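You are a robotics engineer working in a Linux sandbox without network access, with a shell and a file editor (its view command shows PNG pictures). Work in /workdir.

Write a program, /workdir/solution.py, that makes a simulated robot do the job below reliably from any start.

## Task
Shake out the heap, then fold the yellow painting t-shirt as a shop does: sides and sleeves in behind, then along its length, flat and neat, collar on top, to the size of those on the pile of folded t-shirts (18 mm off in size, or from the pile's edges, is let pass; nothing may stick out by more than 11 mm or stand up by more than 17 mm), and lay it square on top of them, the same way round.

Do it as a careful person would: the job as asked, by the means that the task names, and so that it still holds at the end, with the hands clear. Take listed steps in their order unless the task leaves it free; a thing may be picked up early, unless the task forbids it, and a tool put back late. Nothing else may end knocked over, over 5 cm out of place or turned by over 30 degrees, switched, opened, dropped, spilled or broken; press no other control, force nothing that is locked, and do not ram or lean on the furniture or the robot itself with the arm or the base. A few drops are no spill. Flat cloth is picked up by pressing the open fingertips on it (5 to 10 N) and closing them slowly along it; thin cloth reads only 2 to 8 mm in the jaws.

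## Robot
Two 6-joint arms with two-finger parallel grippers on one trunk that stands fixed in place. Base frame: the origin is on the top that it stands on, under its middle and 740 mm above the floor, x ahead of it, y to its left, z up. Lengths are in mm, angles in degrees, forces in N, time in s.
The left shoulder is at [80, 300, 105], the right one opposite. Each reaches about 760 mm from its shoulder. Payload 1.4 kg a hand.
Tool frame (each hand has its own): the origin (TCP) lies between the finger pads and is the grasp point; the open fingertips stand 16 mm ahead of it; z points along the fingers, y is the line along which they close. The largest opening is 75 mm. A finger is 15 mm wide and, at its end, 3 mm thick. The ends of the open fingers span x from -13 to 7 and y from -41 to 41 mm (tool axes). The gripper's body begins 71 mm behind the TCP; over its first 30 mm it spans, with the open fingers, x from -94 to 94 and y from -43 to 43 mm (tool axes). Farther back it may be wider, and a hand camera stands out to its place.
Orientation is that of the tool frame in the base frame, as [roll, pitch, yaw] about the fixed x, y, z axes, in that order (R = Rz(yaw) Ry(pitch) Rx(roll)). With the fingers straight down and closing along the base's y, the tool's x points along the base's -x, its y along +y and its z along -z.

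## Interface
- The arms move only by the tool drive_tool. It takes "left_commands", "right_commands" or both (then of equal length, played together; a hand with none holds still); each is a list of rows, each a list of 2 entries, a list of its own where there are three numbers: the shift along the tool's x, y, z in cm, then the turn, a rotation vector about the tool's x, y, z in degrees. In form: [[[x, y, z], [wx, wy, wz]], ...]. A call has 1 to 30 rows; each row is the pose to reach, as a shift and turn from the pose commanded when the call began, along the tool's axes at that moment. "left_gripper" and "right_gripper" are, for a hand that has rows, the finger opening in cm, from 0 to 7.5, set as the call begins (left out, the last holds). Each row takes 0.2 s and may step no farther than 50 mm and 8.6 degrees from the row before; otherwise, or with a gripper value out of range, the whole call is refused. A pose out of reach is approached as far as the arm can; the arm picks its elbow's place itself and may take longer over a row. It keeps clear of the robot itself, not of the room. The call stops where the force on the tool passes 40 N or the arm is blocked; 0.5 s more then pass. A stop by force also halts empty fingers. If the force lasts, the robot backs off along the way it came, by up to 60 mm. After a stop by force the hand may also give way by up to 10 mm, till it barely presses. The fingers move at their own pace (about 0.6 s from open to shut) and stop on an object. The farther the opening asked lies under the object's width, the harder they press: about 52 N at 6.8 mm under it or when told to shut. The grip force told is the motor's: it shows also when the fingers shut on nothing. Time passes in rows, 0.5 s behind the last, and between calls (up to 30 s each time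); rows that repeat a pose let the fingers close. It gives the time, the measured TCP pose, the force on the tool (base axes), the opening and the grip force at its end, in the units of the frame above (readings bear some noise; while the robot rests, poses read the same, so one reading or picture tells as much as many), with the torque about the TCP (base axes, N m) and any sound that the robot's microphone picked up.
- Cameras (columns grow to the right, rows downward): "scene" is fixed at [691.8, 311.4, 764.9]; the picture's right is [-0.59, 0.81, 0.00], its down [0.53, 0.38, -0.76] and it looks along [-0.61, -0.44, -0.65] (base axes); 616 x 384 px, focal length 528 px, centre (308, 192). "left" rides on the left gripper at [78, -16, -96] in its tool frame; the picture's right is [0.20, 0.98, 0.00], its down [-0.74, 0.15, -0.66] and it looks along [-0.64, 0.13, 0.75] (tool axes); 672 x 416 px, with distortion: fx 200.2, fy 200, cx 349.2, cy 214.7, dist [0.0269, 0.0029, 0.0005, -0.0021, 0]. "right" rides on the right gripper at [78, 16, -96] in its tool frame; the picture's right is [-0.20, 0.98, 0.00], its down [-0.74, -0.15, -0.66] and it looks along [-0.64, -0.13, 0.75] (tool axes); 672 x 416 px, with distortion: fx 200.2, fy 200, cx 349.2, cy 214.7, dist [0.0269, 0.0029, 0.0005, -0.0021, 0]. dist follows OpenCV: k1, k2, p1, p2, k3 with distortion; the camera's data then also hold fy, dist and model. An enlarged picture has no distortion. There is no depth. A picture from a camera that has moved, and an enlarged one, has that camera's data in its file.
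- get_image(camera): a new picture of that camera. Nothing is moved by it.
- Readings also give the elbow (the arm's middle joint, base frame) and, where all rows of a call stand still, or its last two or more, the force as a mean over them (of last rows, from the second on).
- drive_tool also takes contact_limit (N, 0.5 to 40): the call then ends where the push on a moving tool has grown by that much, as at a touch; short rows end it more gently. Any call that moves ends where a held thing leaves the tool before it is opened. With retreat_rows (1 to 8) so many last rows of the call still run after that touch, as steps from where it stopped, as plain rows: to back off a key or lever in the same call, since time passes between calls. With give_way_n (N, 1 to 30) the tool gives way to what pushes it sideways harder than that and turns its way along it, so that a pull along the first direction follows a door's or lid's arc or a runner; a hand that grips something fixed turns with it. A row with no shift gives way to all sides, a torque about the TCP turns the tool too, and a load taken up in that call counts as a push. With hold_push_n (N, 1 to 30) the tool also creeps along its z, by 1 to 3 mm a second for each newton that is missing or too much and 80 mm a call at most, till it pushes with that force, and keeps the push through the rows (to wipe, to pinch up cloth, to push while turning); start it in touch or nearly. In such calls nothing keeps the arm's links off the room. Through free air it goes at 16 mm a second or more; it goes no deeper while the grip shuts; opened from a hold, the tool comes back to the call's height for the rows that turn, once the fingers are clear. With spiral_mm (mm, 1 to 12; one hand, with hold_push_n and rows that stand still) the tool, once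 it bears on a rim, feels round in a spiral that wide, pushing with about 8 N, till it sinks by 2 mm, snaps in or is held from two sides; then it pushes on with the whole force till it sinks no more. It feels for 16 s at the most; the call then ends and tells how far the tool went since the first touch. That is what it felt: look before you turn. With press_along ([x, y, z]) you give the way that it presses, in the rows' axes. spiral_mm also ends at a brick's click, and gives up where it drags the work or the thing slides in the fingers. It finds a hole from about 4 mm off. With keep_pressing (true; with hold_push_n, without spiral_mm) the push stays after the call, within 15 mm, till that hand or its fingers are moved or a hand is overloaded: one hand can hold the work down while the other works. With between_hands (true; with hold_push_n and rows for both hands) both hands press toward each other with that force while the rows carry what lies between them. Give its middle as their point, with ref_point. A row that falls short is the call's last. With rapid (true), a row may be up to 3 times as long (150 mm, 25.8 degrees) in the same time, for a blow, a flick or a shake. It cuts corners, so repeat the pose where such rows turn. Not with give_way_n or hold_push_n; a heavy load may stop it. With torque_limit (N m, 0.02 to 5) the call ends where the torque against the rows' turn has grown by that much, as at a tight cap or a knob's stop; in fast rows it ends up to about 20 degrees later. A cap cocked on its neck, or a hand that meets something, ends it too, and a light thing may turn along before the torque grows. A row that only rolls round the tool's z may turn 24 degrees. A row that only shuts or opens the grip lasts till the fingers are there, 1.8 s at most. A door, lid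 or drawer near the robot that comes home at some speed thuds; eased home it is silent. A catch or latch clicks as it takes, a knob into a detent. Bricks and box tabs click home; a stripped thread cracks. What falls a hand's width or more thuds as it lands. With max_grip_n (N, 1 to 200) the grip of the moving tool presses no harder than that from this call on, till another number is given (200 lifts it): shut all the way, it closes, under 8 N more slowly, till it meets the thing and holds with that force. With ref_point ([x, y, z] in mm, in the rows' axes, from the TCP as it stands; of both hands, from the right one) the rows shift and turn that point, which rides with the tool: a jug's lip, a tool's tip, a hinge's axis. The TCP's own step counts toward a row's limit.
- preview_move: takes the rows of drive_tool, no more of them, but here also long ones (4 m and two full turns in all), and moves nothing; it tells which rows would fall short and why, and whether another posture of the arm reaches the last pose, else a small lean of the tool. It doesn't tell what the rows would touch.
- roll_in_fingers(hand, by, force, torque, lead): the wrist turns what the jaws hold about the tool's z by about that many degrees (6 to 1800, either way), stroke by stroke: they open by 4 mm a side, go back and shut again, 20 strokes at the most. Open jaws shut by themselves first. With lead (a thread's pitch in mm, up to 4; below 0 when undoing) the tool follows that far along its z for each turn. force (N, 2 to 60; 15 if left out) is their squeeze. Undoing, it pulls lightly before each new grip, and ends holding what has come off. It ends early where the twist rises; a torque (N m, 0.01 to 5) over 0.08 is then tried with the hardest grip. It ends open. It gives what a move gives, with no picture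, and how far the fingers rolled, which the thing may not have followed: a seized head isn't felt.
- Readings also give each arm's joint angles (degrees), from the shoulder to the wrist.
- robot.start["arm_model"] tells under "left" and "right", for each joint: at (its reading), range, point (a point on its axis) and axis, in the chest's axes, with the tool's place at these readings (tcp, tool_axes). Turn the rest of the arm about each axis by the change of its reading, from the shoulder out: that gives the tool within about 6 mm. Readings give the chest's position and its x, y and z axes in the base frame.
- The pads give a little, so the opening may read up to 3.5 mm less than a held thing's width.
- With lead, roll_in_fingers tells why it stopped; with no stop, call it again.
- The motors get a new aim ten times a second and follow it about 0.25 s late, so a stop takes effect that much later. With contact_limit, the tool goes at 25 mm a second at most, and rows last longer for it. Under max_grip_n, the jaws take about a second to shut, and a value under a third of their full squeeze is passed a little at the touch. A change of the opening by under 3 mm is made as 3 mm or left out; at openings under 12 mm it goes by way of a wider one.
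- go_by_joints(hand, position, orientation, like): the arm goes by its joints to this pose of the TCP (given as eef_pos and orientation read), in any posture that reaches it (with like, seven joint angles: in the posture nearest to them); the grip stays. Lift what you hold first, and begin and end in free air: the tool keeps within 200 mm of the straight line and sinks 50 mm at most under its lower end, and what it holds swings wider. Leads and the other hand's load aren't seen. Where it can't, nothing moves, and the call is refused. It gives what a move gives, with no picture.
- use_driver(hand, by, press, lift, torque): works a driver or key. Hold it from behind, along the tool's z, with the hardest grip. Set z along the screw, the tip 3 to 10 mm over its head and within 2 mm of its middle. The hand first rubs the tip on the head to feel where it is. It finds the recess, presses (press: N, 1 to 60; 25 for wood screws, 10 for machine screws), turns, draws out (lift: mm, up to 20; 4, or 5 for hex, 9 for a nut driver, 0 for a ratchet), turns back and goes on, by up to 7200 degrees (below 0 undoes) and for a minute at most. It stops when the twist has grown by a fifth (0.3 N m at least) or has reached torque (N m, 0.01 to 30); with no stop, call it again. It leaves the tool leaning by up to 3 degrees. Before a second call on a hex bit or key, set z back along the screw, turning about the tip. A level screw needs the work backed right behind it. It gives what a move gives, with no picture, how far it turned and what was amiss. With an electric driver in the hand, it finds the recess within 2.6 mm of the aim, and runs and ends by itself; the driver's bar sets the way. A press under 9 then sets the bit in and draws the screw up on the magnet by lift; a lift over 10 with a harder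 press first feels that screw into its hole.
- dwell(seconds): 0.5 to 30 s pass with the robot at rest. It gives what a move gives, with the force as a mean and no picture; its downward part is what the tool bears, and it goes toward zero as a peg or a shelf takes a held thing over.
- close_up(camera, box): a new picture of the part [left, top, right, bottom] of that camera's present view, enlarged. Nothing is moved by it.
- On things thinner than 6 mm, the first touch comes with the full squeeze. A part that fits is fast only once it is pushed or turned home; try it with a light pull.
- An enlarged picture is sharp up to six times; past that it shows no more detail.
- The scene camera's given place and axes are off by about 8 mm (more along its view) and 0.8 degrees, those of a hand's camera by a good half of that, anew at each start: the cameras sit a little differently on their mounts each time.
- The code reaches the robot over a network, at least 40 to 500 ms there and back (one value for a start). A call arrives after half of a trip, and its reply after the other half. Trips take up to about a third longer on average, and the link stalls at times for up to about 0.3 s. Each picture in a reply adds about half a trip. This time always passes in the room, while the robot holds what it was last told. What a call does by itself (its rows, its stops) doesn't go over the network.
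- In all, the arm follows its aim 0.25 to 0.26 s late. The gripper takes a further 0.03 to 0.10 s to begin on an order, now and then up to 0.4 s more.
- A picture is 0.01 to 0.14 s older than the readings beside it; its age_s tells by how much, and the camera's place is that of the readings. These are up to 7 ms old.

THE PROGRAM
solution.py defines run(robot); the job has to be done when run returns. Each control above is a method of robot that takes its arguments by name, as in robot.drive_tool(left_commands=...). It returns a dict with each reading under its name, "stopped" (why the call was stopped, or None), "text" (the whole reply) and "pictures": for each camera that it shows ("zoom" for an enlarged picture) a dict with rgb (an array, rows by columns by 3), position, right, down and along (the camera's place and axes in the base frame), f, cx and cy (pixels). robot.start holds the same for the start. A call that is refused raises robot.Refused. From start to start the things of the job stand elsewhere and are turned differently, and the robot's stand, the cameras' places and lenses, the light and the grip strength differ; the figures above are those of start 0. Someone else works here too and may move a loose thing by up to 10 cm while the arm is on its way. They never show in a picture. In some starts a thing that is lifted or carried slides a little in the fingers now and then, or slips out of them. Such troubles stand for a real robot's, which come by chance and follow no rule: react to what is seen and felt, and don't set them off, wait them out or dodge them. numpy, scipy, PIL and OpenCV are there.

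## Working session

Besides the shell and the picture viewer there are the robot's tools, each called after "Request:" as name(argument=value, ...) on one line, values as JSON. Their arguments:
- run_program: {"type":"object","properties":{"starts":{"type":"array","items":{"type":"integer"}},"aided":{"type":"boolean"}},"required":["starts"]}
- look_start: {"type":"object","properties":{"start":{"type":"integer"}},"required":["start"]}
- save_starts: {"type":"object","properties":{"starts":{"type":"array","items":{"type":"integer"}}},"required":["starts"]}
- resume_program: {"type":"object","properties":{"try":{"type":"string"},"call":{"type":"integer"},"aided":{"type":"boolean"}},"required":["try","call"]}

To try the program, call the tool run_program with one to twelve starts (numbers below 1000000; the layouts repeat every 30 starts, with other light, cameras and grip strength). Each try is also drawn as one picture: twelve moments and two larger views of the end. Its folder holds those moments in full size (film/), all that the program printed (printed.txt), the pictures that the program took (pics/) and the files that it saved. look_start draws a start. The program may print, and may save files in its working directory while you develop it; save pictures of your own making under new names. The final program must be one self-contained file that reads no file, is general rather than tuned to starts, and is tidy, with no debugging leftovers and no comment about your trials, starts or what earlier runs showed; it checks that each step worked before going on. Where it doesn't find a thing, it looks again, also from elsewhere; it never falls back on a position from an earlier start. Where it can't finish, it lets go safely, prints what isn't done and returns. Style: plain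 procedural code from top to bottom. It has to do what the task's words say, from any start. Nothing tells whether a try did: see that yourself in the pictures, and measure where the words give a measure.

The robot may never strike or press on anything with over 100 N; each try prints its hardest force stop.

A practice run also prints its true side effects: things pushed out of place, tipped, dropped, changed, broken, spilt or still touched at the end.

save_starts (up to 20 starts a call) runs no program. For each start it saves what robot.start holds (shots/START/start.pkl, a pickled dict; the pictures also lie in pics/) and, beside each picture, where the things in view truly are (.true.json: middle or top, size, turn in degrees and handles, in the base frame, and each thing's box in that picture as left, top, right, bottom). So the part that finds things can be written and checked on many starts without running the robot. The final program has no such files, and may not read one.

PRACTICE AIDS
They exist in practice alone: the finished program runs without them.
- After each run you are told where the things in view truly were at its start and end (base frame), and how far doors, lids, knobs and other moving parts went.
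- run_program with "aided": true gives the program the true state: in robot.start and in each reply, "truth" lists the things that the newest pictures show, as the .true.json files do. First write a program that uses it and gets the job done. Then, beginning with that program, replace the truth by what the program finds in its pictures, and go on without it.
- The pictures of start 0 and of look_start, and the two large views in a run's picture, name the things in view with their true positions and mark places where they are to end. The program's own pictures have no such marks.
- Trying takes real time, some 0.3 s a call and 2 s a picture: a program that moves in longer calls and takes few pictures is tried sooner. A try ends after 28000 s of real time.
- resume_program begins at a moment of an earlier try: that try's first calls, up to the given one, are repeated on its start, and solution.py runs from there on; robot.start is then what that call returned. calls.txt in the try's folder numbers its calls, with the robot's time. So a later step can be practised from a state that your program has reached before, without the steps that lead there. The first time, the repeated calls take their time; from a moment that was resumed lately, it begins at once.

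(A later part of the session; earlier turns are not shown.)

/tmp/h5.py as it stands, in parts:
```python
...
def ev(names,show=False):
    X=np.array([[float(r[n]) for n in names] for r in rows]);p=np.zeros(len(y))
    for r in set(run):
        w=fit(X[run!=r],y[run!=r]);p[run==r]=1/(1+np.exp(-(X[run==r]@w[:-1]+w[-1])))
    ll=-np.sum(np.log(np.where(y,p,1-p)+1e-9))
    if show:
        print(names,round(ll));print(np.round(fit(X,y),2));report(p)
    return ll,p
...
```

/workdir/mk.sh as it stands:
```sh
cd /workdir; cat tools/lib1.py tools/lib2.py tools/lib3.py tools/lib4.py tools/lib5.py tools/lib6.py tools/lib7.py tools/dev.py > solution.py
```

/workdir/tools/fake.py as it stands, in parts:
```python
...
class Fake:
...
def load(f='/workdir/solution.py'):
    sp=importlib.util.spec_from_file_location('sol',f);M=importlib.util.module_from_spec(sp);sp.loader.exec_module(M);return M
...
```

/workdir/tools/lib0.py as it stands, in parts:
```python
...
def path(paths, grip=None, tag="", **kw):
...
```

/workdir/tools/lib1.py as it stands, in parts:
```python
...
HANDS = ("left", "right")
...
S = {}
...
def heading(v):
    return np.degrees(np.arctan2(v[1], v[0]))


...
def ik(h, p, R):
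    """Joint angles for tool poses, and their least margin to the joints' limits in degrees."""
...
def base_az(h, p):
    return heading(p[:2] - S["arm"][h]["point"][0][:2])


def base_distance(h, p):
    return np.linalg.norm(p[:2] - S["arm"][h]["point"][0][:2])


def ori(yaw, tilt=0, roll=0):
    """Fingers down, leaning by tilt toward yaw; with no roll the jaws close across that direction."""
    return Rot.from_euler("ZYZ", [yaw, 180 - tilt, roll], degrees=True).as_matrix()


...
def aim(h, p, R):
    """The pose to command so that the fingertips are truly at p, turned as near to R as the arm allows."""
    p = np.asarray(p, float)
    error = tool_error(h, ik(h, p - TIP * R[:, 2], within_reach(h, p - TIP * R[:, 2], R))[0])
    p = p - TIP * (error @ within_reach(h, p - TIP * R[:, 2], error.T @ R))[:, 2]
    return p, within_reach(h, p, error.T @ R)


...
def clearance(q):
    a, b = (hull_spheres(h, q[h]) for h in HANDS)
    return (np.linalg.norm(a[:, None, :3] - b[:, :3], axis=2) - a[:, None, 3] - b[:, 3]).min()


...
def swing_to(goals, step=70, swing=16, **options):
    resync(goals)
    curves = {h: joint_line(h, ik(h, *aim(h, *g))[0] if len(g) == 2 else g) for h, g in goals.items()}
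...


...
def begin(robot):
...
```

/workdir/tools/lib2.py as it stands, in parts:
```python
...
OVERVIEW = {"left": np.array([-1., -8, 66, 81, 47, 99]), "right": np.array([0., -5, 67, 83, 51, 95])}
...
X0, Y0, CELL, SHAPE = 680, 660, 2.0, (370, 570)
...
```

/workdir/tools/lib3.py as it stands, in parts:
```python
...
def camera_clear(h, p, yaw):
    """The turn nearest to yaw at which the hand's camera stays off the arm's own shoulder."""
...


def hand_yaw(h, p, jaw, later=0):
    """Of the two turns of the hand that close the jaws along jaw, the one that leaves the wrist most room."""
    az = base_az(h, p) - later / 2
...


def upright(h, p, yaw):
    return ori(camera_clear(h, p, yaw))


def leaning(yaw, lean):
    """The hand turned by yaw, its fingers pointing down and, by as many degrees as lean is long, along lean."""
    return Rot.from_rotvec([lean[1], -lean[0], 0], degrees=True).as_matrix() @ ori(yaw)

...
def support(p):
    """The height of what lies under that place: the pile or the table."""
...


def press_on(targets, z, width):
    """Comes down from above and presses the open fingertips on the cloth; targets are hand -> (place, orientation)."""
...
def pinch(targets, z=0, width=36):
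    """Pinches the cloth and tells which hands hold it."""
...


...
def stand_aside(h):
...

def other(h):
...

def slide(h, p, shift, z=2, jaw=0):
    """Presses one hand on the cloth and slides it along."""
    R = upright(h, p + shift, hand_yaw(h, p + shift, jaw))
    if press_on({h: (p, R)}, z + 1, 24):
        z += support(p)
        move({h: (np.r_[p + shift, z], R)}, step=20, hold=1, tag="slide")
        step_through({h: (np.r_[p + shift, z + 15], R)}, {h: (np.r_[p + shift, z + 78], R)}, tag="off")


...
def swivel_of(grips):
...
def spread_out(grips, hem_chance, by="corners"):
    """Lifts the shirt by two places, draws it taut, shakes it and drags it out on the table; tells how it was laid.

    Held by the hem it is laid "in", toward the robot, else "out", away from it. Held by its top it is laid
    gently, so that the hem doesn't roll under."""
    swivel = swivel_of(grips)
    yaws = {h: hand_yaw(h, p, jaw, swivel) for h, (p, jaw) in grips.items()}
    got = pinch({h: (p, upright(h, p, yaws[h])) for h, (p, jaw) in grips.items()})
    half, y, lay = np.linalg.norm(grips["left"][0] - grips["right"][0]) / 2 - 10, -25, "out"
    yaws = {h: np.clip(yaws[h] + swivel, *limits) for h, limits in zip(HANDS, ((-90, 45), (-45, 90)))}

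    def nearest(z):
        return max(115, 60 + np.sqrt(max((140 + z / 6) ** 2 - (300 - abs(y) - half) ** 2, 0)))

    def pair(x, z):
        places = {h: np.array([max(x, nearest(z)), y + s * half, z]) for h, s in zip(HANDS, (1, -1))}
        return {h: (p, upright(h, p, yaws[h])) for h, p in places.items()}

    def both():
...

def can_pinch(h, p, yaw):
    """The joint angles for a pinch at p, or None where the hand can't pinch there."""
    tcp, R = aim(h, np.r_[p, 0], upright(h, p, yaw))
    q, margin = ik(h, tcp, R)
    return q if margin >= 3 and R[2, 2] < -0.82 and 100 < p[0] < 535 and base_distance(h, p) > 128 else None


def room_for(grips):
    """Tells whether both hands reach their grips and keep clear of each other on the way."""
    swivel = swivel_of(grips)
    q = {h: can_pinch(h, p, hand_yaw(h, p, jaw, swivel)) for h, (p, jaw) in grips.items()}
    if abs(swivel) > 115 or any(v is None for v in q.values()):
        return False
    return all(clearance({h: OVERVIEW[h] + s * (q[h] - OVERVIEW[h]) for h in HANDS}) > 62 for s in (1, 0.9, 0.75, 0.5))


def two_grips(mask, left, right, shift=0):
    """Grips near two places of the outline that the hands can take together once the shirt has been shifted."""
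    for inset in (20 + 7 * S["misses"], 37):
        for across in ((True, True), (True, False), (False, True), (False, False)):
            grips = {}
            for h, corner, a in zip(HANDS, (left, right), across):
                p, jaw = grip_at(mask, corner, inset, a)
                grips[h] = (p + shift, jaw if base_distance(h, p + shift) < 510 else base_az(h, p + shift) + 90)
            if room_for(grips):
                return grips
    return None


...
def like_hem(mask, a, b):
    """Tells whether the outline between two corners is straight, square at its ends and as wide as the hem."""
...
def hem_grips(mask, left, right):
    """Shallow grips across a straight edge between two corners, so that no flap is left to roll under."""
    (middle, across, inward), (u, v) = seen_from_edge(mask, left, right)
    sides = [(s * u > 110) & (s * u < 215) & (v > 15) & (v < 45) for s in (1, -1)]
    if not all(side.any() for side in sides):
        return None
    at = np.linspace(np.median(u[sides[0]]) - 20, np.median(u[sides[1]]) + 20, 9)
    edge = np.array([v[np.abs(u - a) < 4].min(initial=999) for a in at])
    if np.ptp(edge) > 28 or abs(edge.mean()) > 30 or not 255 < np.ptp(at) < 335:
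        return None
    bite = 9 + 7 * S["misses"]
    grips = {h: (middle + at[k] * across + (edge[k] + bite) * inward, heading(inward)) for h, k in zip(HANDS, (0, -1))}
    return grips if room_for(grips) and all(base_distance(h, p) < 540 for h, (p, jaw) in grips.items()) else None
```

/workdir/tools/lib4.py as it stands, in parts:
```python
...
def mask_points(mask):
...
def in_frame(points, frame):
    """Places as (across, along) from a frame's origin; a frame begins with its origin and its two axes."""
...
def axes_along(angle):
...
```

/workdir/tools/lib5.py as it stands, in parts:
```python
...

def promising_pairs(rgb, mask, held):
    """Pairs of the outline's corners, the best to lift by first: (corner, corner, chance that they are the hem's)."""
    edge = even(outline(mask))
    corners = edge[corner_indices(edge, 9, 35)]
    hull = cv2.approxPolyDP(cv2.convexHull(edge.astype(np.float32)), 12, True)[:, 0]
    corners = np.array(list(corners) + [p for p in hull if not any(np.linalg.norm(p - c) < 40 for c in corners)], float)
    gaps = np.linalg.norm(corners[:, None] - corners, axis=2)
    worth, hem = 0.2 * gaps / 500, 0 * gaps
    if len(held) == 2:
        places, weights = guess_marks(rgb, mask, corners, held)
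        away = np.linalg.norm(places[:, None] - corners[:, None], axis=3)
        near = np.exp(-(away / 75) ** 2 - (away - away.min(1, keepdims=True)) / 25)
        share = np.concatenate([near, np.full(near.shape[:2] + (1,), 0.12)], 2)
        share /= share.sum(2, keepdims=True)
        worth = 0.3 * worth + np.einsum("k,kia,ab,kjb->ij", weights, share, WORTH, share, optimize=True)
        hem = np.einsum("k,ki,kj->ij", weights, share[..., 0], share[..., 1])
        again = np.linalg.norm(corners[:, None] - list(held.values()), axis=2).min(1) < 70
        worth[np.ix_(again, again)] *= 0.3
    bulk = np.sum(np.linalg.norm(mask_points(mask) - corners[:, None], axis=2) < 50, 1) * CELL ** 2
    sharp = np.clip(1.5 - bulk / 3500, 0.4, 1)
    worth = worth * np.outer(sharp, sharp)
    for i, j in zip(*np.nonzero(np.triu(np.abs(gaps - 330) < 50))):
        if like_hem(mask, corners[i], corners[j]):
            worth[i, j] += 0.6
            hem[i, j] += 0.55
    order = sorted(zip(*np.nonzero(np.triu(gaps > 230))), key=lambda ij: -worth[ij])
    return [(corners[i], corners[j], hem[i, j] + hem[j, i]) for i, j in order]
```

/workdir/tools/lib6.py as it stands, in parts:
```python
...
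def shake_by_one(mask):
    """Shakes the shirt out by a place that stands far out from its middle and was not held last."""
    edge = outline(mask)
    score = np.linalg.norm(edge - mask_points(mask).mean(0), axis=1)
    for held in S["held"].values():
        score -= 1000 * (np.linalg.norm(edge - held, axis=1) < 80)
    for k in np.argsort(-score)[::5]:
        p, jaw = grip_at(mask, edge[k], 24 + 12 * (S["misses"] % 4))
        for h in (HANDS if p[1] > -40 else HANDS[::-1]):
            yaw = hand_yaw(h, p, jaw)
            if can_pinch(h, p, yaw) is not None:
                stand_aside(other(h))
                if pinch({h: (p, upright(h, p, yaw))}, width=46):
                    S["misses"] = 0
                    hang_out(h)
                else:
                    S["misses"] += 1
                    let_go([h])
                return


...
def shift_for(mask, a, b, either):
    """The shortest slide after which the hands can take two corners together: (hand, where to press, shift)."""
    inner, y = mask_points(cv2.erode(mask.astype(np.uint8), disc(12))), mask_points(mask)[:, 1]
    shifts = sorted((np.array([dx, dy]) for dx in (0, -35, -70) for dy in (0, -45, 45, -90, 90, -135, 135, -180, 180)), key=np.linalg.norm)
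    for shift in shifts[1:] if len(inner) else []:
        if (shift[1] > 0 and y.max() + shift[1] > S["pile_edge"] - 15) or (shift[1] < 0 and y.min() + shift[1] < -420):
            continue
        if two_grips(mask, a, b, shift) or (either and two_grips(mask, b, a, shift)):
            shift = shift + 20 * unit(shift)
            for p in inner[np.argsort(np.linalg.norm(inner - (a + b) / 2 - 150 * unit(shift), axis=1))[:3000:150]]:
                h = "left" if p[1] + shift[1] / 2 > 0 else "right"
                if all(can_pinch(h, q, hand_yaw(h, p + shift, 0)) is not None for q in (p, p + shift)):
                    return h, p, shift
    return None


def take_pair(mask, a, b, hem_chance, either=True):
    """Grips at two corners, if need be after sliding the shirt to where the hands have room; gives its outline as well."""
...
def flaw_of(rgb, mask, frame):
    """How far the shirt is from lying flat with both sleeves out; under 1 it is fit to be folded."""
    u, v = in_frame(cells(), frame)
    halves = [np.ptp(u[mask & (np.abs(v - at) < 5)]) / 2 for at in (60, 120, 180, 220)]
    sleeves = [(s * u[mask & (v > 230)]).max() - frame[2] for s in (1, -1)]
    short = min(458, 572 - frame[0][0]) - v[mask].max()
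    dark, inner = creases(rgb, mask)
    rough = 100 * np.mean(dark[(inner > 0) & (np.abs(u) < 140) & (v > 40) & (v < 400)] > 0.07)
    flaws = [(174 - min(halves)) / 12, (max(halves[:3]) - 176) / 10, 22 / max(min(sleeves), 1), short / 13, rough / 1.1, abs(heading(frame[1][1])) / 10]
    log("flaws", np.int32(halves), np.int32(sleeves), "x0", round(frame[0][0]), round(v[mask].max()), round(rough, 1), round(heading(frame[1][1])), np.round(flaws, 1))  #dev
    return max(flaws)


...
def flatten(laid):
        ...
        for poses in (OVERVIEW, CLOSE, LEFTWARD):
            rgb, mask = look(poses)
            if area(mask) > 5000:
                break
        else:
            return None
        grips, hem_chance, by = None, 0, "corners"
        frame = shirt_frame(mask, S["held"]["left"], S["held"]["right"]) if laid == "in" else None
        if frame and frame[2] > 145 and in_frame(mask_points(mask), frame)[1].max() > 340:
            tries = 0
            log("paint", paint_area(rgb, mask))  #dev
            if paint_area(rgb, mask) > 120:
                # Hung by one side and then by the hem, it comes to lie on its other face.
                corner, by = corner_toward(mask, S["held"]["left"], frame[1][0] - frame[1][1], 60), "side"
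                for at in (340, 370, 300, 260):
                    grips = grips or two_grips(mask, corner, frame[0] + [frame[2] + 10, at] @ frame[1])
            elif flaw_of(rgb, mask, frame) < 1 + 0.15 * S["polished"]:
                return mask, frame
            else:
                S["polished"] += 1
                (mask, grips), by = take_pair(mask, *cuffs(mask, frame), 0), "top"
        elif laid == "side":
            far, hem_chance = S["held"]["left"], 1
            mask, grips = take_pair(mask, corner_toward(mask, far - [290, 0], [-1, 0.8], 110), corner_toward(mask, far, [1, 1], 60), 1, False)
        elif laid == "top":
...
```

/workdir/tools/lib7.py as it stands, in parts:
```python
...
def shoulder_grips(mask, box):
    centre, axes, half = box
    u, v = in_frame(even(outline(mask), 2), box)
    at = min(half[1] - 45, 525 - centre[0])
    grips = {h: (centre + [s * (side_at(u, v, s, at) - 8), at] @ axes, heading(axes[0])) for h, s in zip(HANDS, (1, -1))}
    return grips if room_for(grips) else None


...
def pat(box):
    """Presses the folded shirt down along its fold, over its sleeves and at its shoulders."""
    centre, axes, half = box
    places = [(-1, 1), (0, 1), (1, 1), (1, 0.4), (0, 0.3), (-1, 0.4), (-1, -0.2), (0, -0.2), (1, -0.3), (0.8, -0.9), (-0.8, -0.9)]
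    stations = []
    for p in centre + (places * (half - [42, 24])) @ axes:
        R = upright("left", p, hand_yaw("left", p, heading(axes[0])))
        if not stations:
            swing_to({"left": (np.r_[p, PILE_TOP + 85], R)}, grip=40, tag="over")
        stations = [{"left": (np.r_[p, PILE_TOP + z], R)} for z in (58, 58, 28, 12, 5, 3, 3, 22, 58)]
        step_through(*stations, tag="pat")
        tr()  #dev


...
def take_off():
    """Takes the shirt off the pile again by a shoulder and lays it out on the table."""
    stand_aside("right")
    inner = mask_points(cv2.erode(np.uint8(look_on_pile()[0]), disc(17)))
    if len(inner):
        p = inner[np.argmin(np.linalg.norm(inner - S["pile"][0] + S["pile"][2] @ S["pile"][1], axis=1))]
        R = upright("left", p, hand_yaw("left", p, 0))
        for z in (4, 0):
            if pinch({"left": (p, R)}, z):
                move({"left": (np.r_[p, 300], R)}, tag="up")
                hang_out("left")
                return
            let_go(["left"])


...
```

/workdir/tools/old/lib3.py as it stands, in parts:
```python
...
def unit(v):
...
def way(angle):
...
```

View /workdir/view/a.png

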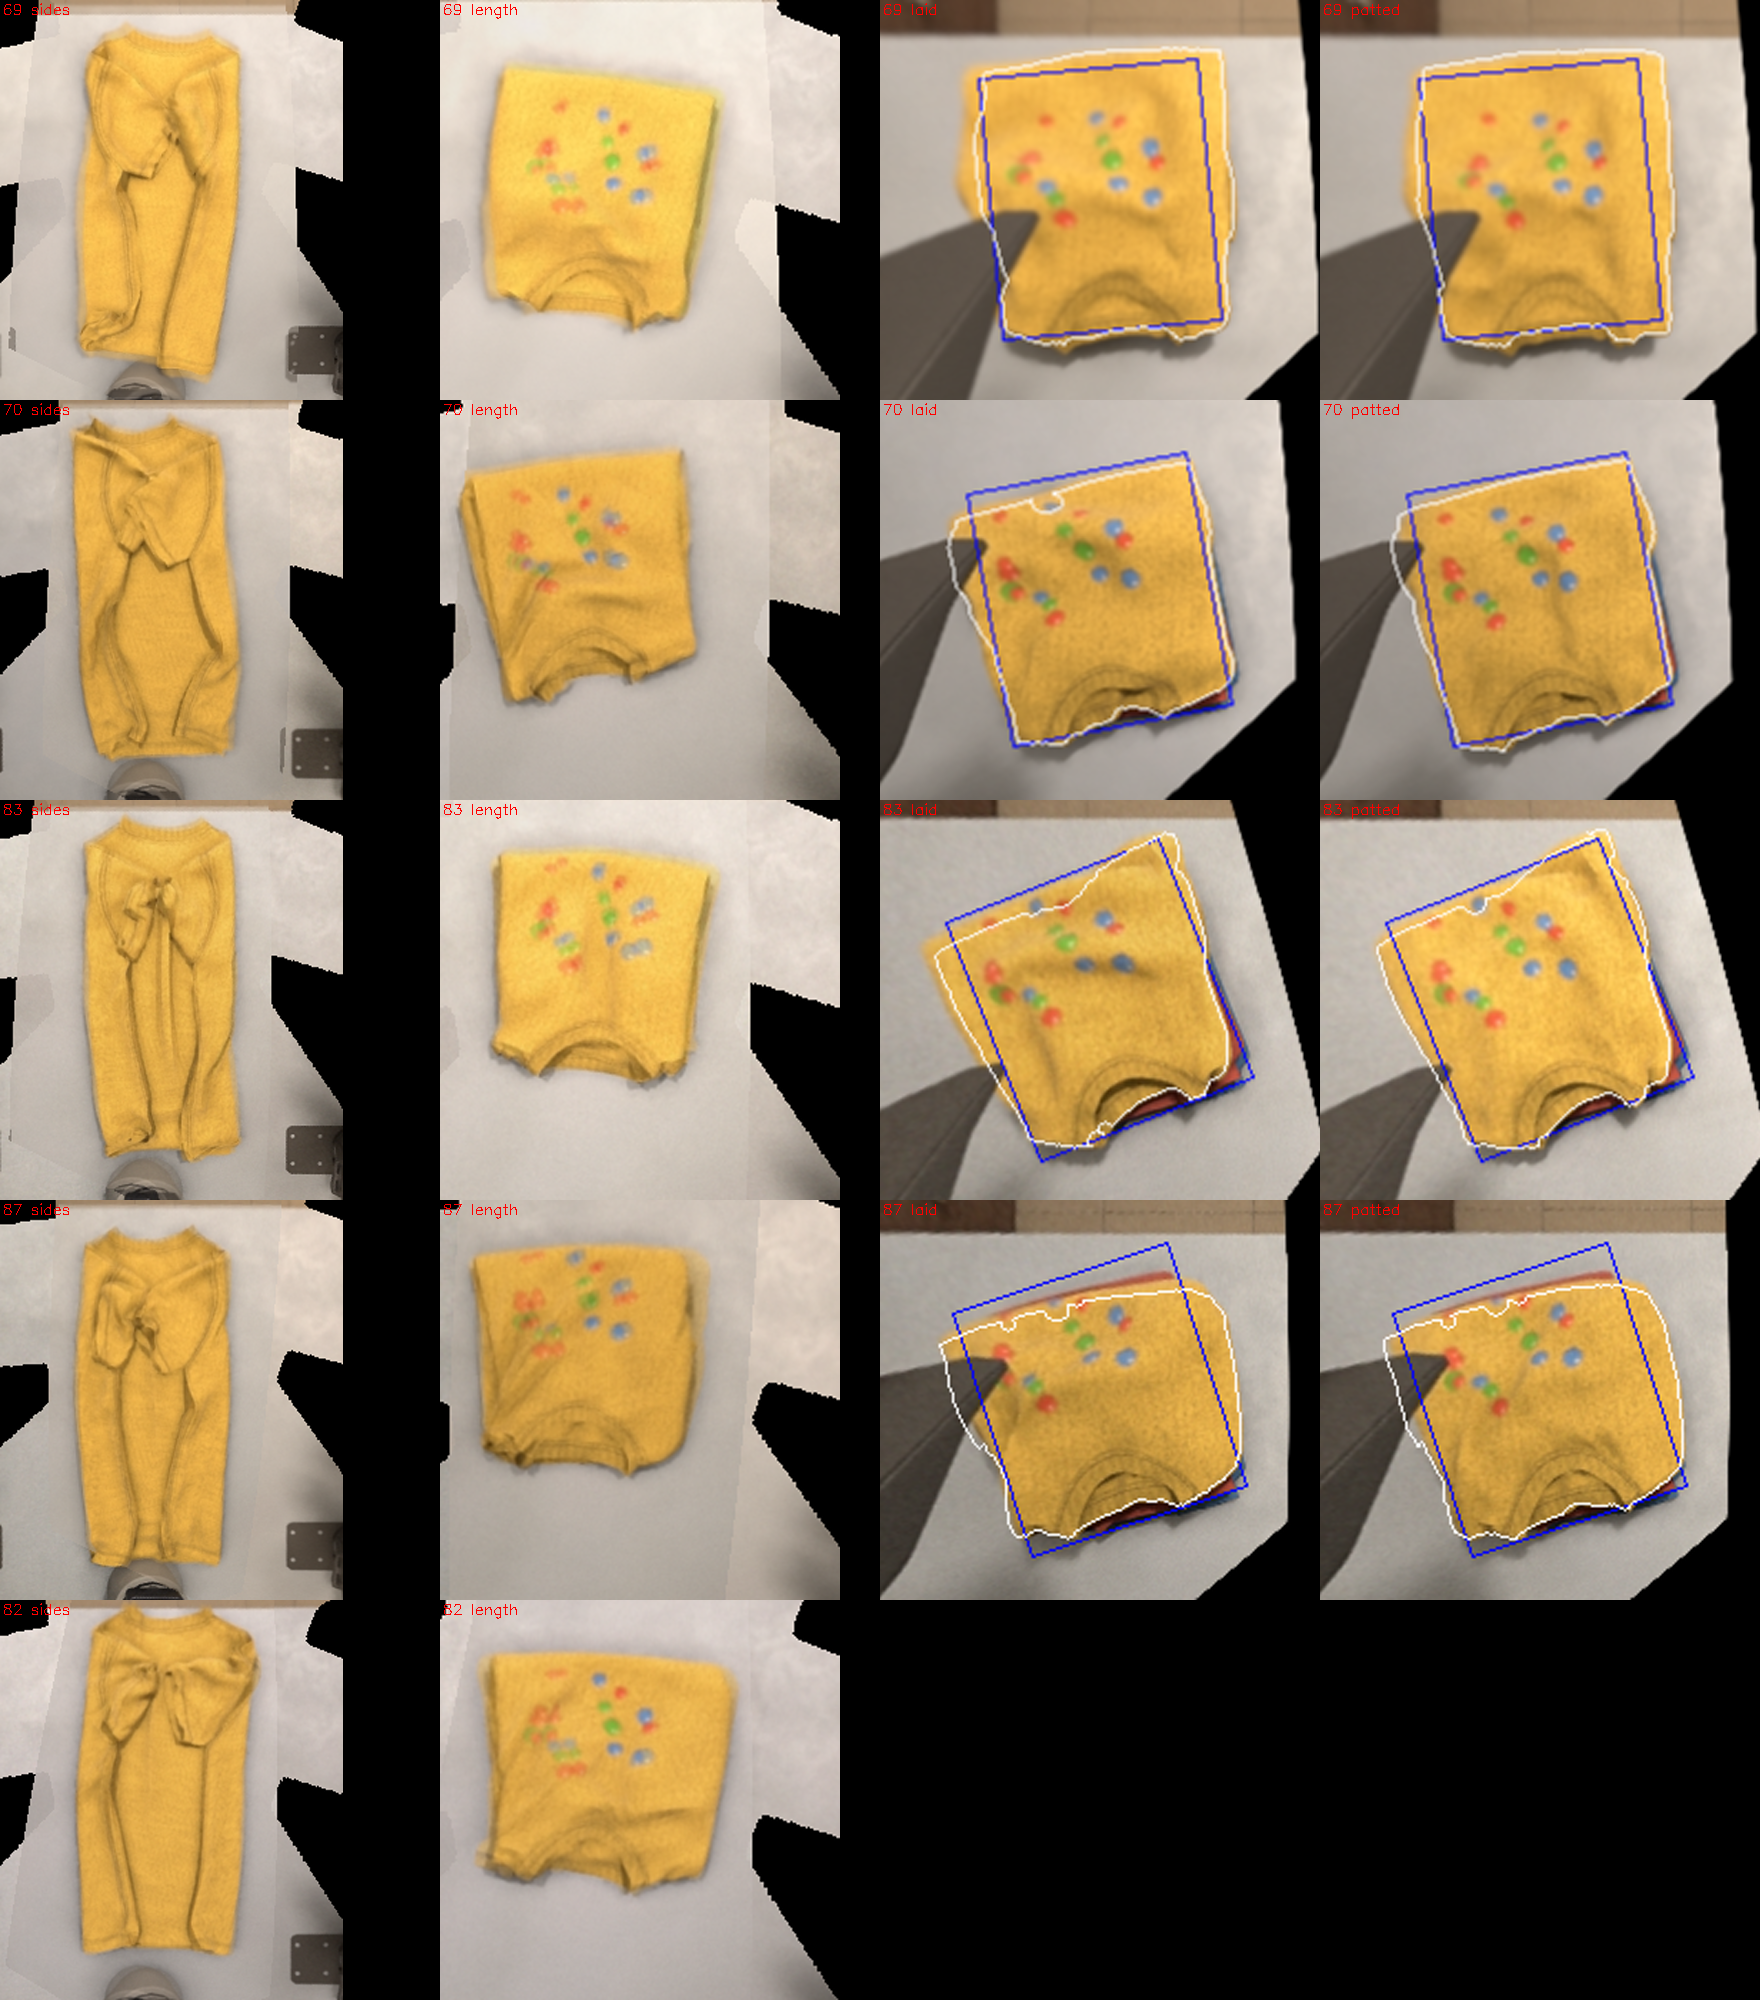

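```bash
cd /workdir; cat > /tmp/r3.py <<'EOF'
import sys,glob,pickle,numpy as np,cv2,os
sys.path.insert(0,'/workdir/tools');import fake
os.makedirs('/tmp/f_start0',exist_ok=True);os.chdir('/tmp/f_start0')
piles=pickle.load(open('/tmp/piles.pkl','rb'))
M=fake.load();F=fake.Fake(M,0);M.begin(F)
out=[]
for n in range(30):
    c,ang=piles[n];c=np.array(c)+[2,5];ax=M.axes_along(ang)
    far=140
    while M.base_distance('right',c+np.array([-73,-40+far])@ax)>766: far-=1
    out.append((far,n,np.int32(c).tolist(),ang))
for o in sorted(out): print(o)
m=M.S['arm']['right'];print(m['lengths'],m['wrist'],m['shoulder'],m['point'][1],m['range'])
EOF
python /tmp/r3.py; cd /tmp; cat > /tmp/h6.py <<'EOF'
from h5 import *
for names in (['long','bend','like','m','bulk'],['long','bend','like','m','bulk','nheld'],['band','long','bend','like','m','bulk','nheld']):
    ev(names,True)
EOF
python h6.py
```

```text
(70, 26, [392, 436], 9.0)
(86, 8, [333, 468], 1.0)
(88, 27, [370, 422], 17.0)
(108, 9, [370, 431], 4.0)
(113, 17, [359, 434], 4.0)
(116, 5, [382, 429], -1.0)
(116, 28, [395, 406], 6.0)
(129, 0, [359, 417], 7.0)
(140, 1, [324, 422], 8.0)
(140, 2, [348, 392], -4.0)
(140, 3, [326, 388], -7.0)
(140, 4, [379, 363], -9.0)
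(140, 6, [325, 415], -8.0)
(140, 7, [369, 357], -3.0)
(140, 10, [312, 405], 10.0)
(140, 11, [338, 343], -2.0)
(140, 12, [332, 366], -11.0)
(140, 13, [370, 344], -13.0)
(140, 14, [338, 420], 3.0)
(140, 15, [331, 347], 27.0)
(140, 16, [327, 450], -16.0)
(140, 18, [345, 416], -7.0)
(140, 19, [341, 434], -6.0)
(140, 20, [380, 336], -4.0)
(140, 21, [381, 384], -11.0)
(140, 22, [336, 455], -21.0)
(140, 23, [361, 369], 21.0)
(140, 24, [377, 378], 0.0)
(140, 25, [335, 330], -16.0)
(140, 29, [336, 380], 16.0)
[252.27191679 263.97223339  73.95851395] [-4.40297574e+01 -1.93708055e-04 -1.66301972e+02] 20.000249998437518 [  80.  -299.9  105. ] [[-148.  173.]
 [ -88.  118.]
 [   2.  175.]
 [ -88.   88.]
 [   2.  178.]
 [-118.  118.]]
['long', 'bend', 'like', 'm', 'bulk'] 685
[-5.13 -1.17  2.5   1.27 -1.37  6.42]
  ('out', 'corners') 244 has hem 159 top1 133 [(0.2, 187, 126, 140), (0.35, 164, 120, 132), (0.5, 131, 108, 117), (0.7, 90, 83, 84)]
  ('in',) 109 has hem 101 top1 81 [(0.2, 105, 81, 85), (0.35, 97, 79, 81), (0.5, 81, 72, 74), (0.7, 67, 64, 66)]
  ('side', 'top') 71 has hem 63 top1 53 [(0.2, 64, 49, 50), (0.35, 54, 45, 45), (0.5, 47, 42, 42), (0.7, 32, 30, 30)]
  ('one',) 84 has hem 11 top1 4 [(0.2, 2, 0, 0), (0.35, 1, 0, 0), (0.5, 1, 0, 0), (0.7, 0, 0, 0)]
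['long', 'bend', 'like', 'm', 'bulk', 'nheld'] 673
[-5.75 -1.06  2.34  1.26 -1.35  1.26  6.1 ]
  ('out', 'corners') 244 has hem 159 top1 134 [(0.2, 187, 126, 140), (0.35, 154, 116, 128), (0.5, 118, 103, 109), (0.7, 80, 74, 76)]
  ('in',) 109 has hem 101 top1 87 [(0.2, 106, 86, 93), (0.35, 103, 86, 91), (0.5, 92, 84, 87), (0.7, 80, 77, 79)]
  ('side', 'top') 71 has hem 63 top1 50 [(0.2, 63, 45, 46), (0.35, 54, 41, 41), (0.5, 48, 39, 39), (0.7, 30, 27, 27)]
  ('one',) 84 has hem 11 top1 4 [(0.2, 1, 0, 0), (0.35, 1, 0, 0), (0.5, 0, 0, 0), (0.7, 0, 0, 0)]
['band', 'long', 'bend', 'like', 'm', 'bulk', 'nheld'] 660
[ 1.72 -5.8  -1.04  2.12  1.21 -1.22  1.35  4.55]
  ('out', 'corners') 244 has hem 159 top1 132 [(0.2, 184, 126, 141), (0.35, 152, 117, 129), (0.5, 122, 102, 112), (0.7, 85, 78, 81)]
  ('in',) 109 has hem 101 top1 88 [(0.2, 106, 88, 93), (0.35, 99, 87, 91), (0.5, 93, 86, 89), (0.7, 74, 72, 74)]
  ('side', 'top') 71 has hem 63 top1 48 [(0.2, 60, 44, 44), (0.35, 54, 43, 43), (0.5, 49, 40, 40), (0.7, 34, 31, 31)]
  ('one',) 84 has hem 11 top1 4 [(0.2, 1, 0, 0), (0.35, 1, 0, 0), (0.5, 1, 0, 0), (0.7, 0, 0, 0)]
```

```bash
cd /workdir; python - <<'EOF'
import pickle,glob
for s in (69,70,83,87):
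    f=sorted(glob.glob(f'runs/031_start{s}/*_patted.pkl'))[0]
    d=pickle.load(open(f,'rb'))
    for t in d[1]:
        if s==69 or 'yellow' in t['name']: print(s,{k:v for k,v in t.items()})
EOF
ls runs/031_start69 | head -80; cat runs/031_start69/printed.txt | tail
```

```text
69 {'name': 'yellow painting t-shirt', 'centre': [382.0, 419.0, 53.0], 'corners': [[500.0, 315.0, 46.0], [486.0, 538.0, 51.0], [247.0, 516.0, 43.0], [247.0, 312.0, 49.0]], 'top_z': 81.0, 'own_corners': [[339.0, 311.0, 33.0], [374.0, 496.0, 58.0], [358.0, 477.0, 55.0], [343.0, 378.0, 44.0]], 'lies_open': 0.33, 'neck': [244.0, 410.0, 35.0]}
69 {'name': 'folded red t-shirt', 'centre': [368.0, 426.0, 31.0], 'size': [215.0, 244.0, 21.0], 'yaw': 94.0, 'tilt': 0, 'foot_top_z': [21.0, 41.0]}
69 {'name': 'folded blue t-shirt', 'centre': [357.0, 419.0, 10.0], 'size': [215.0, 244.0, 21.0], 'yaw': 92.0, 'tilt': 0, 'foot_top_z': [-2.0, 22.0]}
70 {'name': 'yellow painting t-shirt', 'centre': [312.0, 408.0, 53.0], 'corners': [[439.0, 321.0, 51.0], [388.0, 533.0, 41.0], [171.0, 471.0, 47.0], [232.0, 283.0, 57.0]], 'top_z': 74.0, 'own_corners': [[255.0, 371.0, 50.0], [242.0, 425.0, 52.0], [257.0, 447.0, 50.0], [291.0, 332.0, 52.0]], 'lies_open': 0.29, 'neck': [193.0, 389.0, 49.0]}
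83 {'name': 'yellow painting t-shirt', 'centre': [366.0, 375.0, 54.0], 'corners': [[509.0, 308.0, 46.0], [410.0, 514.0, 48.0], [229.0, 430.0, 49.0], [290.0, 251.0, 58.0]], 'top_z': 75.0, 'own_corners': [[324.0, 278.0, 43.0], [290.0, 371.0, 66.0], [303.0, 429.0, 51.0], [414.0, 325.0, 48.0]], 'lies_open': 0.28, 'neck': [261.0, 331.0, 47.0]}
87 {'name': 'yellow painting t-shirt', 'centre': [367.0, 424.0, 54.0], 'corners': [[469.0, 329.0, 58.0], [425.0, 561.0, 42.0], [244.0, 501.0, 41.0], [301.0, 294.0, 45.0]], 'top_z': 75.0, 'own_corners': [[283.0, 388.0, 51.0], [258.0, 441.0, 48.0], [325.0, 477.0, 54.0], [406.0, 339.0, 42.0]], 'lies_open': 0.27, 'neck': [264.0, 395.0, 46.0]}
01_pile.pkl
02_pile.pkl
03_heap.pkl
03_heap.png
04_one.pkl
04_one.png
05_corners.pkl
05_corners.png
06_in.pkl
06_in.png
07_side.pkl
07_side.png
08_in.pkl
08_in.png
09_top.pkl
09_top.png
10_top.pkl
10_top.png
11_in.pkl
11_in.png
12_body.pkl
12_body.png
13_sleeve.pkl
13_sleeve.png
14_sides.pkl
14_sides.png
14_st_sides.pkl
15_pile.pkl
16_length.pkl
16_length.png
16_st_length.pkl
17_laid.pkl
17_laid.png
18_patted.pkl
18_patted.png
19_patted.pkl
19_patted.png
calls.txt
film
film.png
log.txt
pics
printed.txt
snap1_over.jpg
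snap1_over.pk
snap2_scooped.jpg
snap2_scooped.pk
snap3_carry.jpg
snap3_carry.pk
snap4_carry.jpg
snap4_carry.pk
snap5_carry.jpg
snap5_carry.pk
snap6_carry.jpg
snap6_carry.pk
solution.py
```

```bash
cd /workdir; cat > /tmp/hemv.py <<'EOF'
import sys,glob,pickle,numpy as np,os
sys.path.insert(0,'/workdir/tools');import fake
M=fake.load()
for d in sorted(glob.glob('/workdir/runs/0[23]*')):
    for f in sorted(glob.glob(d+'/[0-9]*_*.pkl')):
        n=os.path.basename(f)[3:-4]
        if n not in('length','laid','patted','sides'): continue
        try: D=pickle.load(open(f,'rb'))
        except Exception as e: continue
        t=[x for x in D[1] or [] if 'yellow' in x['name']]
        if not t: continue
        t=t[0];c=np.array(t['corners'])[:,:2]
        mid=c.mean(0);far=c[np.argsort(-c[:,0])[:2]].mean(0);ax=M.axes_along(M.heading(far-mid))
        print(d[-11:],os.path.basename(f),'corners',np.int32(M.in_frame(c,(mid,ax)).T).tolist(),'own',np.int32(M.in_frame(np.array(t['own_corners']),(mid,ax)).T).tolist(),[int(p[2]) for p in t['own_corners']],t['top_z'])
EOF
python /tmp/hemv.py | tail -42
```

```text
023_start42 18_sides.pkl corners [[-96, 221], [96, 233], [76, -221], [-76, -233]] own [[-85, -190], [-9, -192], [-7, 145], [12, 100]] [24, 11, 17, 26] 33.0
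023_start42 19_length.pkl corners [[-95, 97], [95, 112], [113, -105], [-113, -104]] own [[-71, -82], [-3, -69], [80, -29], [-123, -3]] [12, 10, 9, 1] 44.0
025_start50 15_sides.pkl corners [[-102, 211], [102, 231], [83, -219], [-83, -222]] own [[-28, -219], [62, -189], [35, 168], [-35, 145]] [9, 26, 20, 6] 37.0
025_start50 16_length.pkl corners [[-116, 83], [116, 104], [107, -113], [-107, -74]] own [[-17, -90], [59, -70], [105, 29], [-39, 16]] [8, 23, 4, 9] 49.0
025_start50 19_patted.pkl corners [[-125, 67], [125, 90], [151, -75], [-151, -82]] own [[-99, -105], [-22, -114], [108, 57], [-84, -4]] [9, 59, 50, 34] 79.0
025_start51 14_sides.pkl corners [[105, 216], [101, -226], [-101, -224], [-105, 234]] own [[-42, -211], [50, -217], [-4, 123], [-32, 181]] [6, 16, 17, 7] 31.0
025_start51 15_length.pkl corners [[109, 103], [107, -100], [-107, -115], [-109, 112]] own [[-51, -75], [36, -85], [64, -29], [-87, -20]] [9, 12, 9, 9] 39.0
025_start51 18_patted.pkl corners [[111, 88], [110, -92], [-110, -109], [-111, 113]] own [[-63, -75], [35, -83], [63, -25], [-94, -18]] [48, 56, 53, 47] 79.0
025_start57 14_sides.pkl corners [[-93, 204], [93, 223], [92, -218], [-92, -209]] own [[-92, -152], [106, -139], [47, 154], [20, 109]] [3, 15, 15, 19] 40.0
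025_start57 15_length.pkl corners [[101, 107], [94, -107], [-94, -109], [-101, 109]] own [[-109, -18], [89, -19], [92, 83], [-58, -19]] [3, 8, 16, 18] 48.0
025_start57 18_patted.pkl corners [[-104, 108], [104, 97], [101, -100], [-101, -105]] own [[-117, -6], [84, -40], [89, 73], [-66, -12]] [49, 43, 48, 58] 77.0
025_start58 15_sides.pkl corners [[-95, 222], [95, 224], [81, -217], [-81, -229]] own [[-31, -206], [87, -147], [46, 176], [-24, 170]] [26, 23, 16, 13] 31.0
025_start58 16_length.pkl corners [[-105, 111], [105, 112], [94, -118], [-94, -105]] own [[-19, -60], [88, -19], [54, -41], [-12, -67]] [15, 18, 12, 16] 46.0
025_start58 19_patted.pkl corners [[-106, 106], [106, 72], [90, -73], [-90, -105]] own [[-59, -56], [109, 8], [60, -13], [-54, -66]] [24, 47, 53, 29] 79.0
025_start59 15_sides.pkl corners [[-95, 226], [95, 230], [85, -232], [-85, -225]] own [[-23, -216], [24, -216], [52, 165], [-13, 169]] [30, 10, 21, 11] 36.0
025_start59 16_length.pkl corners [[-100, 115], [100, 109], [97, -112], [-97, -112]] own [[-31, -88], [5, -86], [80, -31], [-41, -27]] [10, 14, 11, 9] 39.0
025_start59 19_patted.pkl corners [[-90, 91], [90, 76], [129, -89], [-129, -78]] own [[-71, -89], [-26, -92], [114, -70], [-66, -35]] [52, 55, 43, 52] 84.0
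029_start59 01_laid.pkl corners [[-102, 104], [102, 102], [96, -100], [-96, -105]] own [[-27, -81], [8, -76], [80, -25], [-39, -22]] [52, 56, 59, 53] 82.0
029_start59 02_patted.pkl corners [[-101, 113], [101, 103], [98, -109], [-98, -107]] own [[-29, -79], [3, -77], [82, -25], [-41, -21]] [51, 54, 54, 52] 76.0
029_start59 03_patted.pkl corners [[-101, 113], [101, 103], [98, -109], [-98, -107]] own [[-29, -79], [3, -77], [82, -25], [-41, -21]] [51, 54, 54, 52] 76.0
031_start69 14_sides.pkl corners [[95, 224], [87, -210], [-87, -236], [-95, 222]] own [[-17, -221], [67, -170], [-12, 121], [-17, 157]] [30, 21, 15, 9] 40.0
031_start69 16_length.pkl corners [[111, 123], [96, -119], [-96, -120], [-111, 117]] own [[-13, -56], [64, -3], [47, -16], [-46, -31]] [17, 12, 8, 12] 41.0
031_start69 17_laid.pkl corners [[-111, 120], [111, 115], [101, -113], [-101, -122]] own [[-107, -38], [73, 7], [57, -9], [-41, -30]] [33, 60, 56, 43] 89.0
031_start69 18_patted.pkl corners [[-111, 124], [111, 121], [101, -117], [-101, -128]] own [[-107, -36], [75, 7], [57, -9], [-40, -29]] [33, 58, 55, 44] 81.0
031_start69 19_patted.pkl corners [[-111, 124], [111, 121], [101, -117], [-101, -128]] own [[-107, -36], [75, 7], [57, -9], [-40, -29]] [33, 58, 55, 44] 81.0
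031_start70 09_sides.pkl corners [[-96, 216], [96, 234], [86, -229], [-86, -221]] own [[-21, -198], [46, -194], [-7, 163], [27, 138]] [13, 26, 18, 20] 31.0
031_start70 11_length.pkl corners [[-112, 108], [112, 114], [91, -122], [-91, -100]] own [[-15, -63], [35, -63], [54, -45], [-61, -37]] [8, 13, 9, 9] 39.0
031_start70 12_laid.pkl corners [[-111, 105], [111, 103], [98, -111], [-98, -97]] own [[-18, -57], [37, -57], [54, -38], [-65, -33]] [50, 54, 50, 54] 85.0
031_start70 13_patted.pkl corners [[-109, 109], [109, 108], [98, -117], [-98, -100]] own [[-18, -58], [37, -58], [55, -38], [-64, -32]] [50, 52, 50, 52] 74.0
031_start70 14_patted.pkl corners [[-109, 109], [109, 108], [98, -117], [-98, -100]] own [[-18, -58], [37, -58], [55, -38], [-64, -32]] [50, 52, 50, 52] 74.0
031_start82 17_sides.pkl corners [[103, 223], [101, -223], [-101, -220], [-103, 220]] own [[-60, -198], [42, -201], [28, 167], [-2, 175]] [24, 32, 20, 12] 35.0
031_start82 19_length.pkl corners [[120, 101], [107, -100], [-107, -106], [-120, 105]] own [[-55, -76], [37, -81], [35, -35], [-47, -8]] [15, 20, 8, 9] 41.0
031_start83 16_sides.pkl corners [[-102, 225], [102, 219], [89, -215], [-89, -228]] own [[-32, -225], [35, -177], [22, 159], [-15, 148]] [23, 42, 18, 8] 42.0
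031_start83 18_length.pkl corners [[111, 99], [91, -102], [-91, -106], [-111, 110]] own [[-42, -88], [18, -57], [68, -28], [-60, -8]] [12, 24, 11, 17] 38.0
031_start83 19_laid.pkl corners [[-115, 117], [115, 94], [89, -107], [-89, -104]] own [[-75, -63], [22, -60], [70, -32], [-64, 35]] [43, 71, 52, 49] 91.0
031_start83 20_patted.pkl corners [[-113, 118], [113, 93], [94, -105], [-94, -107]] own [[-80, -65], [18, -67], [69, -35], [-65, 34]] [43, 66, 51, 48] 75.0
031_start83 21_patted.pkl corners [[-113, 118], [113, 93], [94, -105], [-94, -107]] own [[-80, -65], [18, -67], [69, -35], [-65, 34]] [43, 66, 51, 48] 75.0
031_start87 20_sides.pkl corners [[-96, 221], [96, 229], [86, -225], [-86, -224]] own [[-22, -203], [41, -217], [62, 172], [20, 129]] [28, 24, 17, 28] 33.0
031_start87 22_length.pkl corners [[-111, 99], [111, 100], [102, -105], [-102, -94]] own [[-1, -97], [54, -104], [54, -22], [-117, 1]] [15, 15, 9, 1] 47.0
031_start87 23_laid.pkl corners [[-113, 78], [113, 98], [106, -84], [-106, -92]] own [[-10, -83], [48, -93], [57, -16], [-96, 11]] [52, 47, 52, 42] 87.0
031_start87 24_patted.pkl corners [[-117, 81], [117, 99], [107, -90], [-107, -90]] own [[-11, -82], [45, -92], [62, -18], [-91, 23]] [51, 48, 54, 42] 75.0
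031_start87 25_patted.pkl corners [[-117, 81], [117, 99], [107, -90], [-107, -90]] own [[-11, -82], [45, -92], [62, -18], [-91, 23]] [51, 48, 54, 42] 75.0
```

```bash
cd /workdir; cat > /tmp/e1.py <<'EOF'
import sys;sys.path.insert(0,'/tmp');from sub import sub
sub('tools/lib3.py',[
('''    swivel = swivel_of(grips)
    yaws = {h: hand_yaw(h, p, jaw, swivel) for h, (p, jaw) in grips.items()}
    got = pinch({h: (p, upright(h, p, yaws[h])) for h, (p, jaw) in grips.items()})
    half, y, lay = np.linalg.norm(grips["left"][0] - grips["right"][0]) / 2 - 10, -25, "out"
    yaws = {h: np.clip(yaws[h] + swivel, *limits) for h, limits in zip(HANDS, ((-90, 45), (-45, 90)))}
''','''    swivel, turns, near = swivel_of(grips), hand_turns(grips), nearer_hand(grips)
    if abs(swivel) > 60:
        swing_to({near: (np.r_[grips[near][0], 75], turns[near])}, grip=36, tag="first")
    got = pinch({h: (grips[h][0], turns[h]) for h in HANDS})
    half, y, lay = np.linalg.norm(grips["left"][0] - grips["right"][0]) / 2 - 10, -25, "out"
    yaws = {h: np.clip(heading([turns[h][1, 1], -turns[h][0, 1]]) + swivel, *limits) for h, limits in zip(HANDS, ((-90, 45), (-45, 90)))}
'''),
('''def can_pinch(h, p, yaw):
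    """The joint angles for a pinch at p, or None where the hand can't pinch there."""
    tcp, R = aim(h, np.r_[p, 0], upright(h, p, yaw))
    q, margin = ik(h, tcp, R)
    return q if margin >= 3 and R[2, 2] < -0.82 and 100 < p[0] < 535 and base_distance(h, p) > 128 else None


def room_for(grips):
    """Tells whether both hands reach their grips and keep clear of each other on the way."""
    swivel = swivel_of(grips)
    q = {h: can_pinch(h, p, hand_yaw(h, p, jaw, swivel)) for h, (p, jaw) in grips.items()}
    if abs(swivel) > 115 or any(v is None for v in q.values()):
        return False
    return all(clearance({h: OVERVIEW[h] + s * (q[h] - OVERVIEW[h]) for h in HANDS}) > 62 for s in (1, 0.9, 0.75, 0.5))
''','''def can_pinch(h, p, R):
    """The joint angles for a pinch at p, or None where the hand can't pinch there."""
    tcp, R = aim(h, np.r_[p, 0], R)
    q, margin = ik(h, tcp, R)
    return q if margin >= 3 and R[2, 2] < -0.81 and 100 < p[0] < 535 and base_distance(h, p) > 128 else None


def nearer_hand(grips):
    return min(HANDS, key=lambda h: base_distance(h, grips[h][0]))


def hand_turns(grips):
    """How to turn the hands so that both reach their grips and keep clear of each other; None where they can't.

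    Where the grips lie one behind the other, the nearer hand goes first; it leans back if the other needs the room."""
    swivel, near = swivel_of(grips), nearer_hand(grips)
    far, p = other(near), grips[near][0]
    turns = {h: upright(h, place, hand_yaw(h, place, jaw, swivel)) for h, (place, jaw) in grips.items()}
    away = way(base_az(near, p)) + unit(grips[far][0] - p)
    yaw = hand_yaw(near, p, heading(away) + 90, swivel)
    tilt = 30 * unit(away) @ way(yaw)
    leaned = [ori(camera_clear(near, p - 1.7 * tilt * way(yaw), yaw), tilt)] if abs(swivel) > 40 else []
    shares = [(0.6, 0), (1, 0), (1, 0.5), (1, 0.75), (1, 0.9), (1, 1)] if abs(swivel) > 60 else [(s, s) for s in (0.5, 0.75, 0.9, 1)]
    for turns[near] in [turns[near]] + leaned:
        q = {h: can_pinch(h, grips[h][0], turns[h]) for h in HANDS}
        if abs(swivel) < 115 and all(v is not None for v in q.values()) and all(
                clearance({h: OVERVIEW[h] + s * (q[h] - OVERVIEW[h]) for h, s in zip((near, far), pair)}) > 62 for pair in shares[::-1]):
            return turns
    return None
'''),
('            if room_for(grips):','            if hand_turns(grips):'),
('return grips if room_for(grips) and all','return grips if hand_turns(grips) and all'),
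('''def upright(h, p, yaw):
    return ori(camera_clear(h, p, yaw))
''','''def upright(h, p, yaw):
    return ori(camera_clear(h, p, yaw))


def jaws_along(h, p, jaw):
    return upright(h, p, hand_yaw(h, p, jaw))
'''),
('R = upright(h, p + shift, hand_yaw(h, p + shift, jaw))','R = jaws_along(h, p + shift, 0)'),
('def slide(h, p, shift, z=2, jaw=0):','def slide(h, p, shift):'),
('''    if press_on({h: (p, R)}, z + 1, 24):
        z += support(p)
''','''    if press_on({h: (p, R)}, 3, 24):
        z = support(p) + 2
'''),
])
sub('tools/lib6.py',[
('''            yaw = hand_yaw(h, p, jaw)
            if can_pinch(h, p, yaw) is not None:
                stand_aside(other(h))
                if pinch({h: (p, upright(h, p, yaw))}, width=46):''','''            R = jaws_along(h, p, jaw)
            if can_pinch(h, p, R) is not None:
                stand_aside(other(h))
                if pinch({h: (p, R)}, width=46):'''),
('can_pinch(h, q, hand_yaw(h, p + shift, 0))','can_pinch(h, q, jaws_along(h, p + shift, 0))'),
('22 / max(min(sleeves), 1)','1.1 * (min(sleeves) < 22)'),
('if frame and frame[2] > 145 and','if frame and 145 < frame[2] < 182 and'),
('''                for at in (340, 370, 300, 260):
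                    grips = grips or two_grips(mask, corner, frame[0] + [frame[2] + 10, at] @ frame[1])
''','''                places = [frame[0] + [frame[2] + 10, at] @ frame[1] for at in (340, 370, 300, 260)]
                for place in places:
                    grips = grips or two_grips(mask, corner, place)
                if not grips:
                    mask, grips = take_pair(mask, corner, places[0], 0, False)
'''),
])
sub('tools/lib7.py',[
('return grips if room_for(grips) else None','return grips if hand_turns(grips) else None'),
('R = upright("left", p, hand_yaw("left", p, heading(axes[0])))','R = jaws_along("left", p, heading(axes[0]))'),
('R = upright("left", p, hand_yaw("left", p, 0))','R = jaws_along("left", p, 0)'),
])
sub('tools/lib5.py',[
('''        hem = np.einsum("k,ki,kj->ij", weights, share[..., 0], share[..., 1])
        again = np.linalg.norm(corners[:, None] - list(held.values()), axis=2).min(1) < 70
        worth[np.ix_(again, again)] *= 0.3
    bulk = np.sum(np.linalg.norm(mask_points(mask) - corners[:, None], axis=2) < 50, 1) * CELL ** 2
    sharp = np.clip(1.5 - bulk / 3500, 0.4, 1)
    worth = worth * np.outer(sharp, sharp)
    for i, j in zip(*np.nonzero(np.triu(np.abs(gaps - 330) < 50))):
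        if like_hem(mask, corners[i], corners[j]):
            worth[i, j] += 0.6
            hem[i, j] += 0.55
    order = sorted(zip(*np.nonzero(np.triu(gaps > 230))), key=lambda ij: -worth[ij])
    return [(corners[i], corners[j], hem[i, j] + hem[j, i]) for i, j in order]
''','''        hem = np.einsum("k,ki,kj->ij", weights, share[..., 0], share[..., 1])
        hem = hem + hem.T
    again = np.array([any(np.linalg.norm(c - p) < 70 for p in held.values()) for c in corners])
    bulk = np.sum(np.linalg.norm(mask_points(mask) - corners[:, None], axis=2) < 50, 1) * CELL ** 2
    sharp = np.clip(1.5 - bulk / 3500, 0.4, 1)
    worth = (worth - hem) * np.outer(sharp, sharp)
    pairs = []
    for i, j in zip(*np.nonzero(np.triu(gaps > 215))):
        a, b, both_again = corners[i], corners[j], again[i] and again[j]
        straight = abs(gaps[i, j] - 330) < 50 and like_hem(mask, a, b)
        odds = (hem[i, j] + 0.03) ** 1.26 * np.exp(6.1 + 2.3 * straight + 1.3 * both_again - max(gaps[i, j] - 350, 0) / 9
                                                   - min(bend_between(edge, a, b), 100) / 28 - max(bulk[i], bulk[j]) / 740)
        chance = odds / (1 + odds)
        pairs.append(((worth[i, j] * (1 - chance) + chance) * (1 - both_again * (0.25 + 0.15 * again_count)), a, b, chance))
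    return [pair[1:] for pair in sorted(pairs, key=lambda pair: -pair[0])]
'''),
('def promising_pairs(rgb, mask, held):','''def bend_between(edge, a, b):
    """How far the shorter stretch of the outline between two of its places strays from a straight line."""
    i, j = (np.argmin(np.linalg.norm(edge - p, axis=1)) for p in (a, b))
    stretch = min(np.split(np.roll(edge, -i, 0), [(j - i) % len(edge)]), key=len)
    return np.ptp(np.vstack([stretch, a, b]) @ way(heading(b - a) + 90))


def promising_pairs(rgb, mask, held):'''),
])
EOF
python /tmp/e1.py; grep -n "room_for\|hand_yaw" tools/lib[1-7].py
```

```text
tools/lib3.py:12:def hand_yaw(h, p, jaw, later=0):
tools/lib3.py:23:    return upright(h, p, hand_yaw(h, p, jaw))
tools/lib3.py:230:    turns = {h: upright(h, place, hand_yaw(h, place, jaw, swivel)) for h, (place, jaw) in grips.items()}
tools/lib3.py:232:    yaw = hand_yaw(near, p, heading(away) + 90, swivel)
tools/lib7.py:11:    yaw = hand_yaw(h, p + shift / 2, jaw)
```

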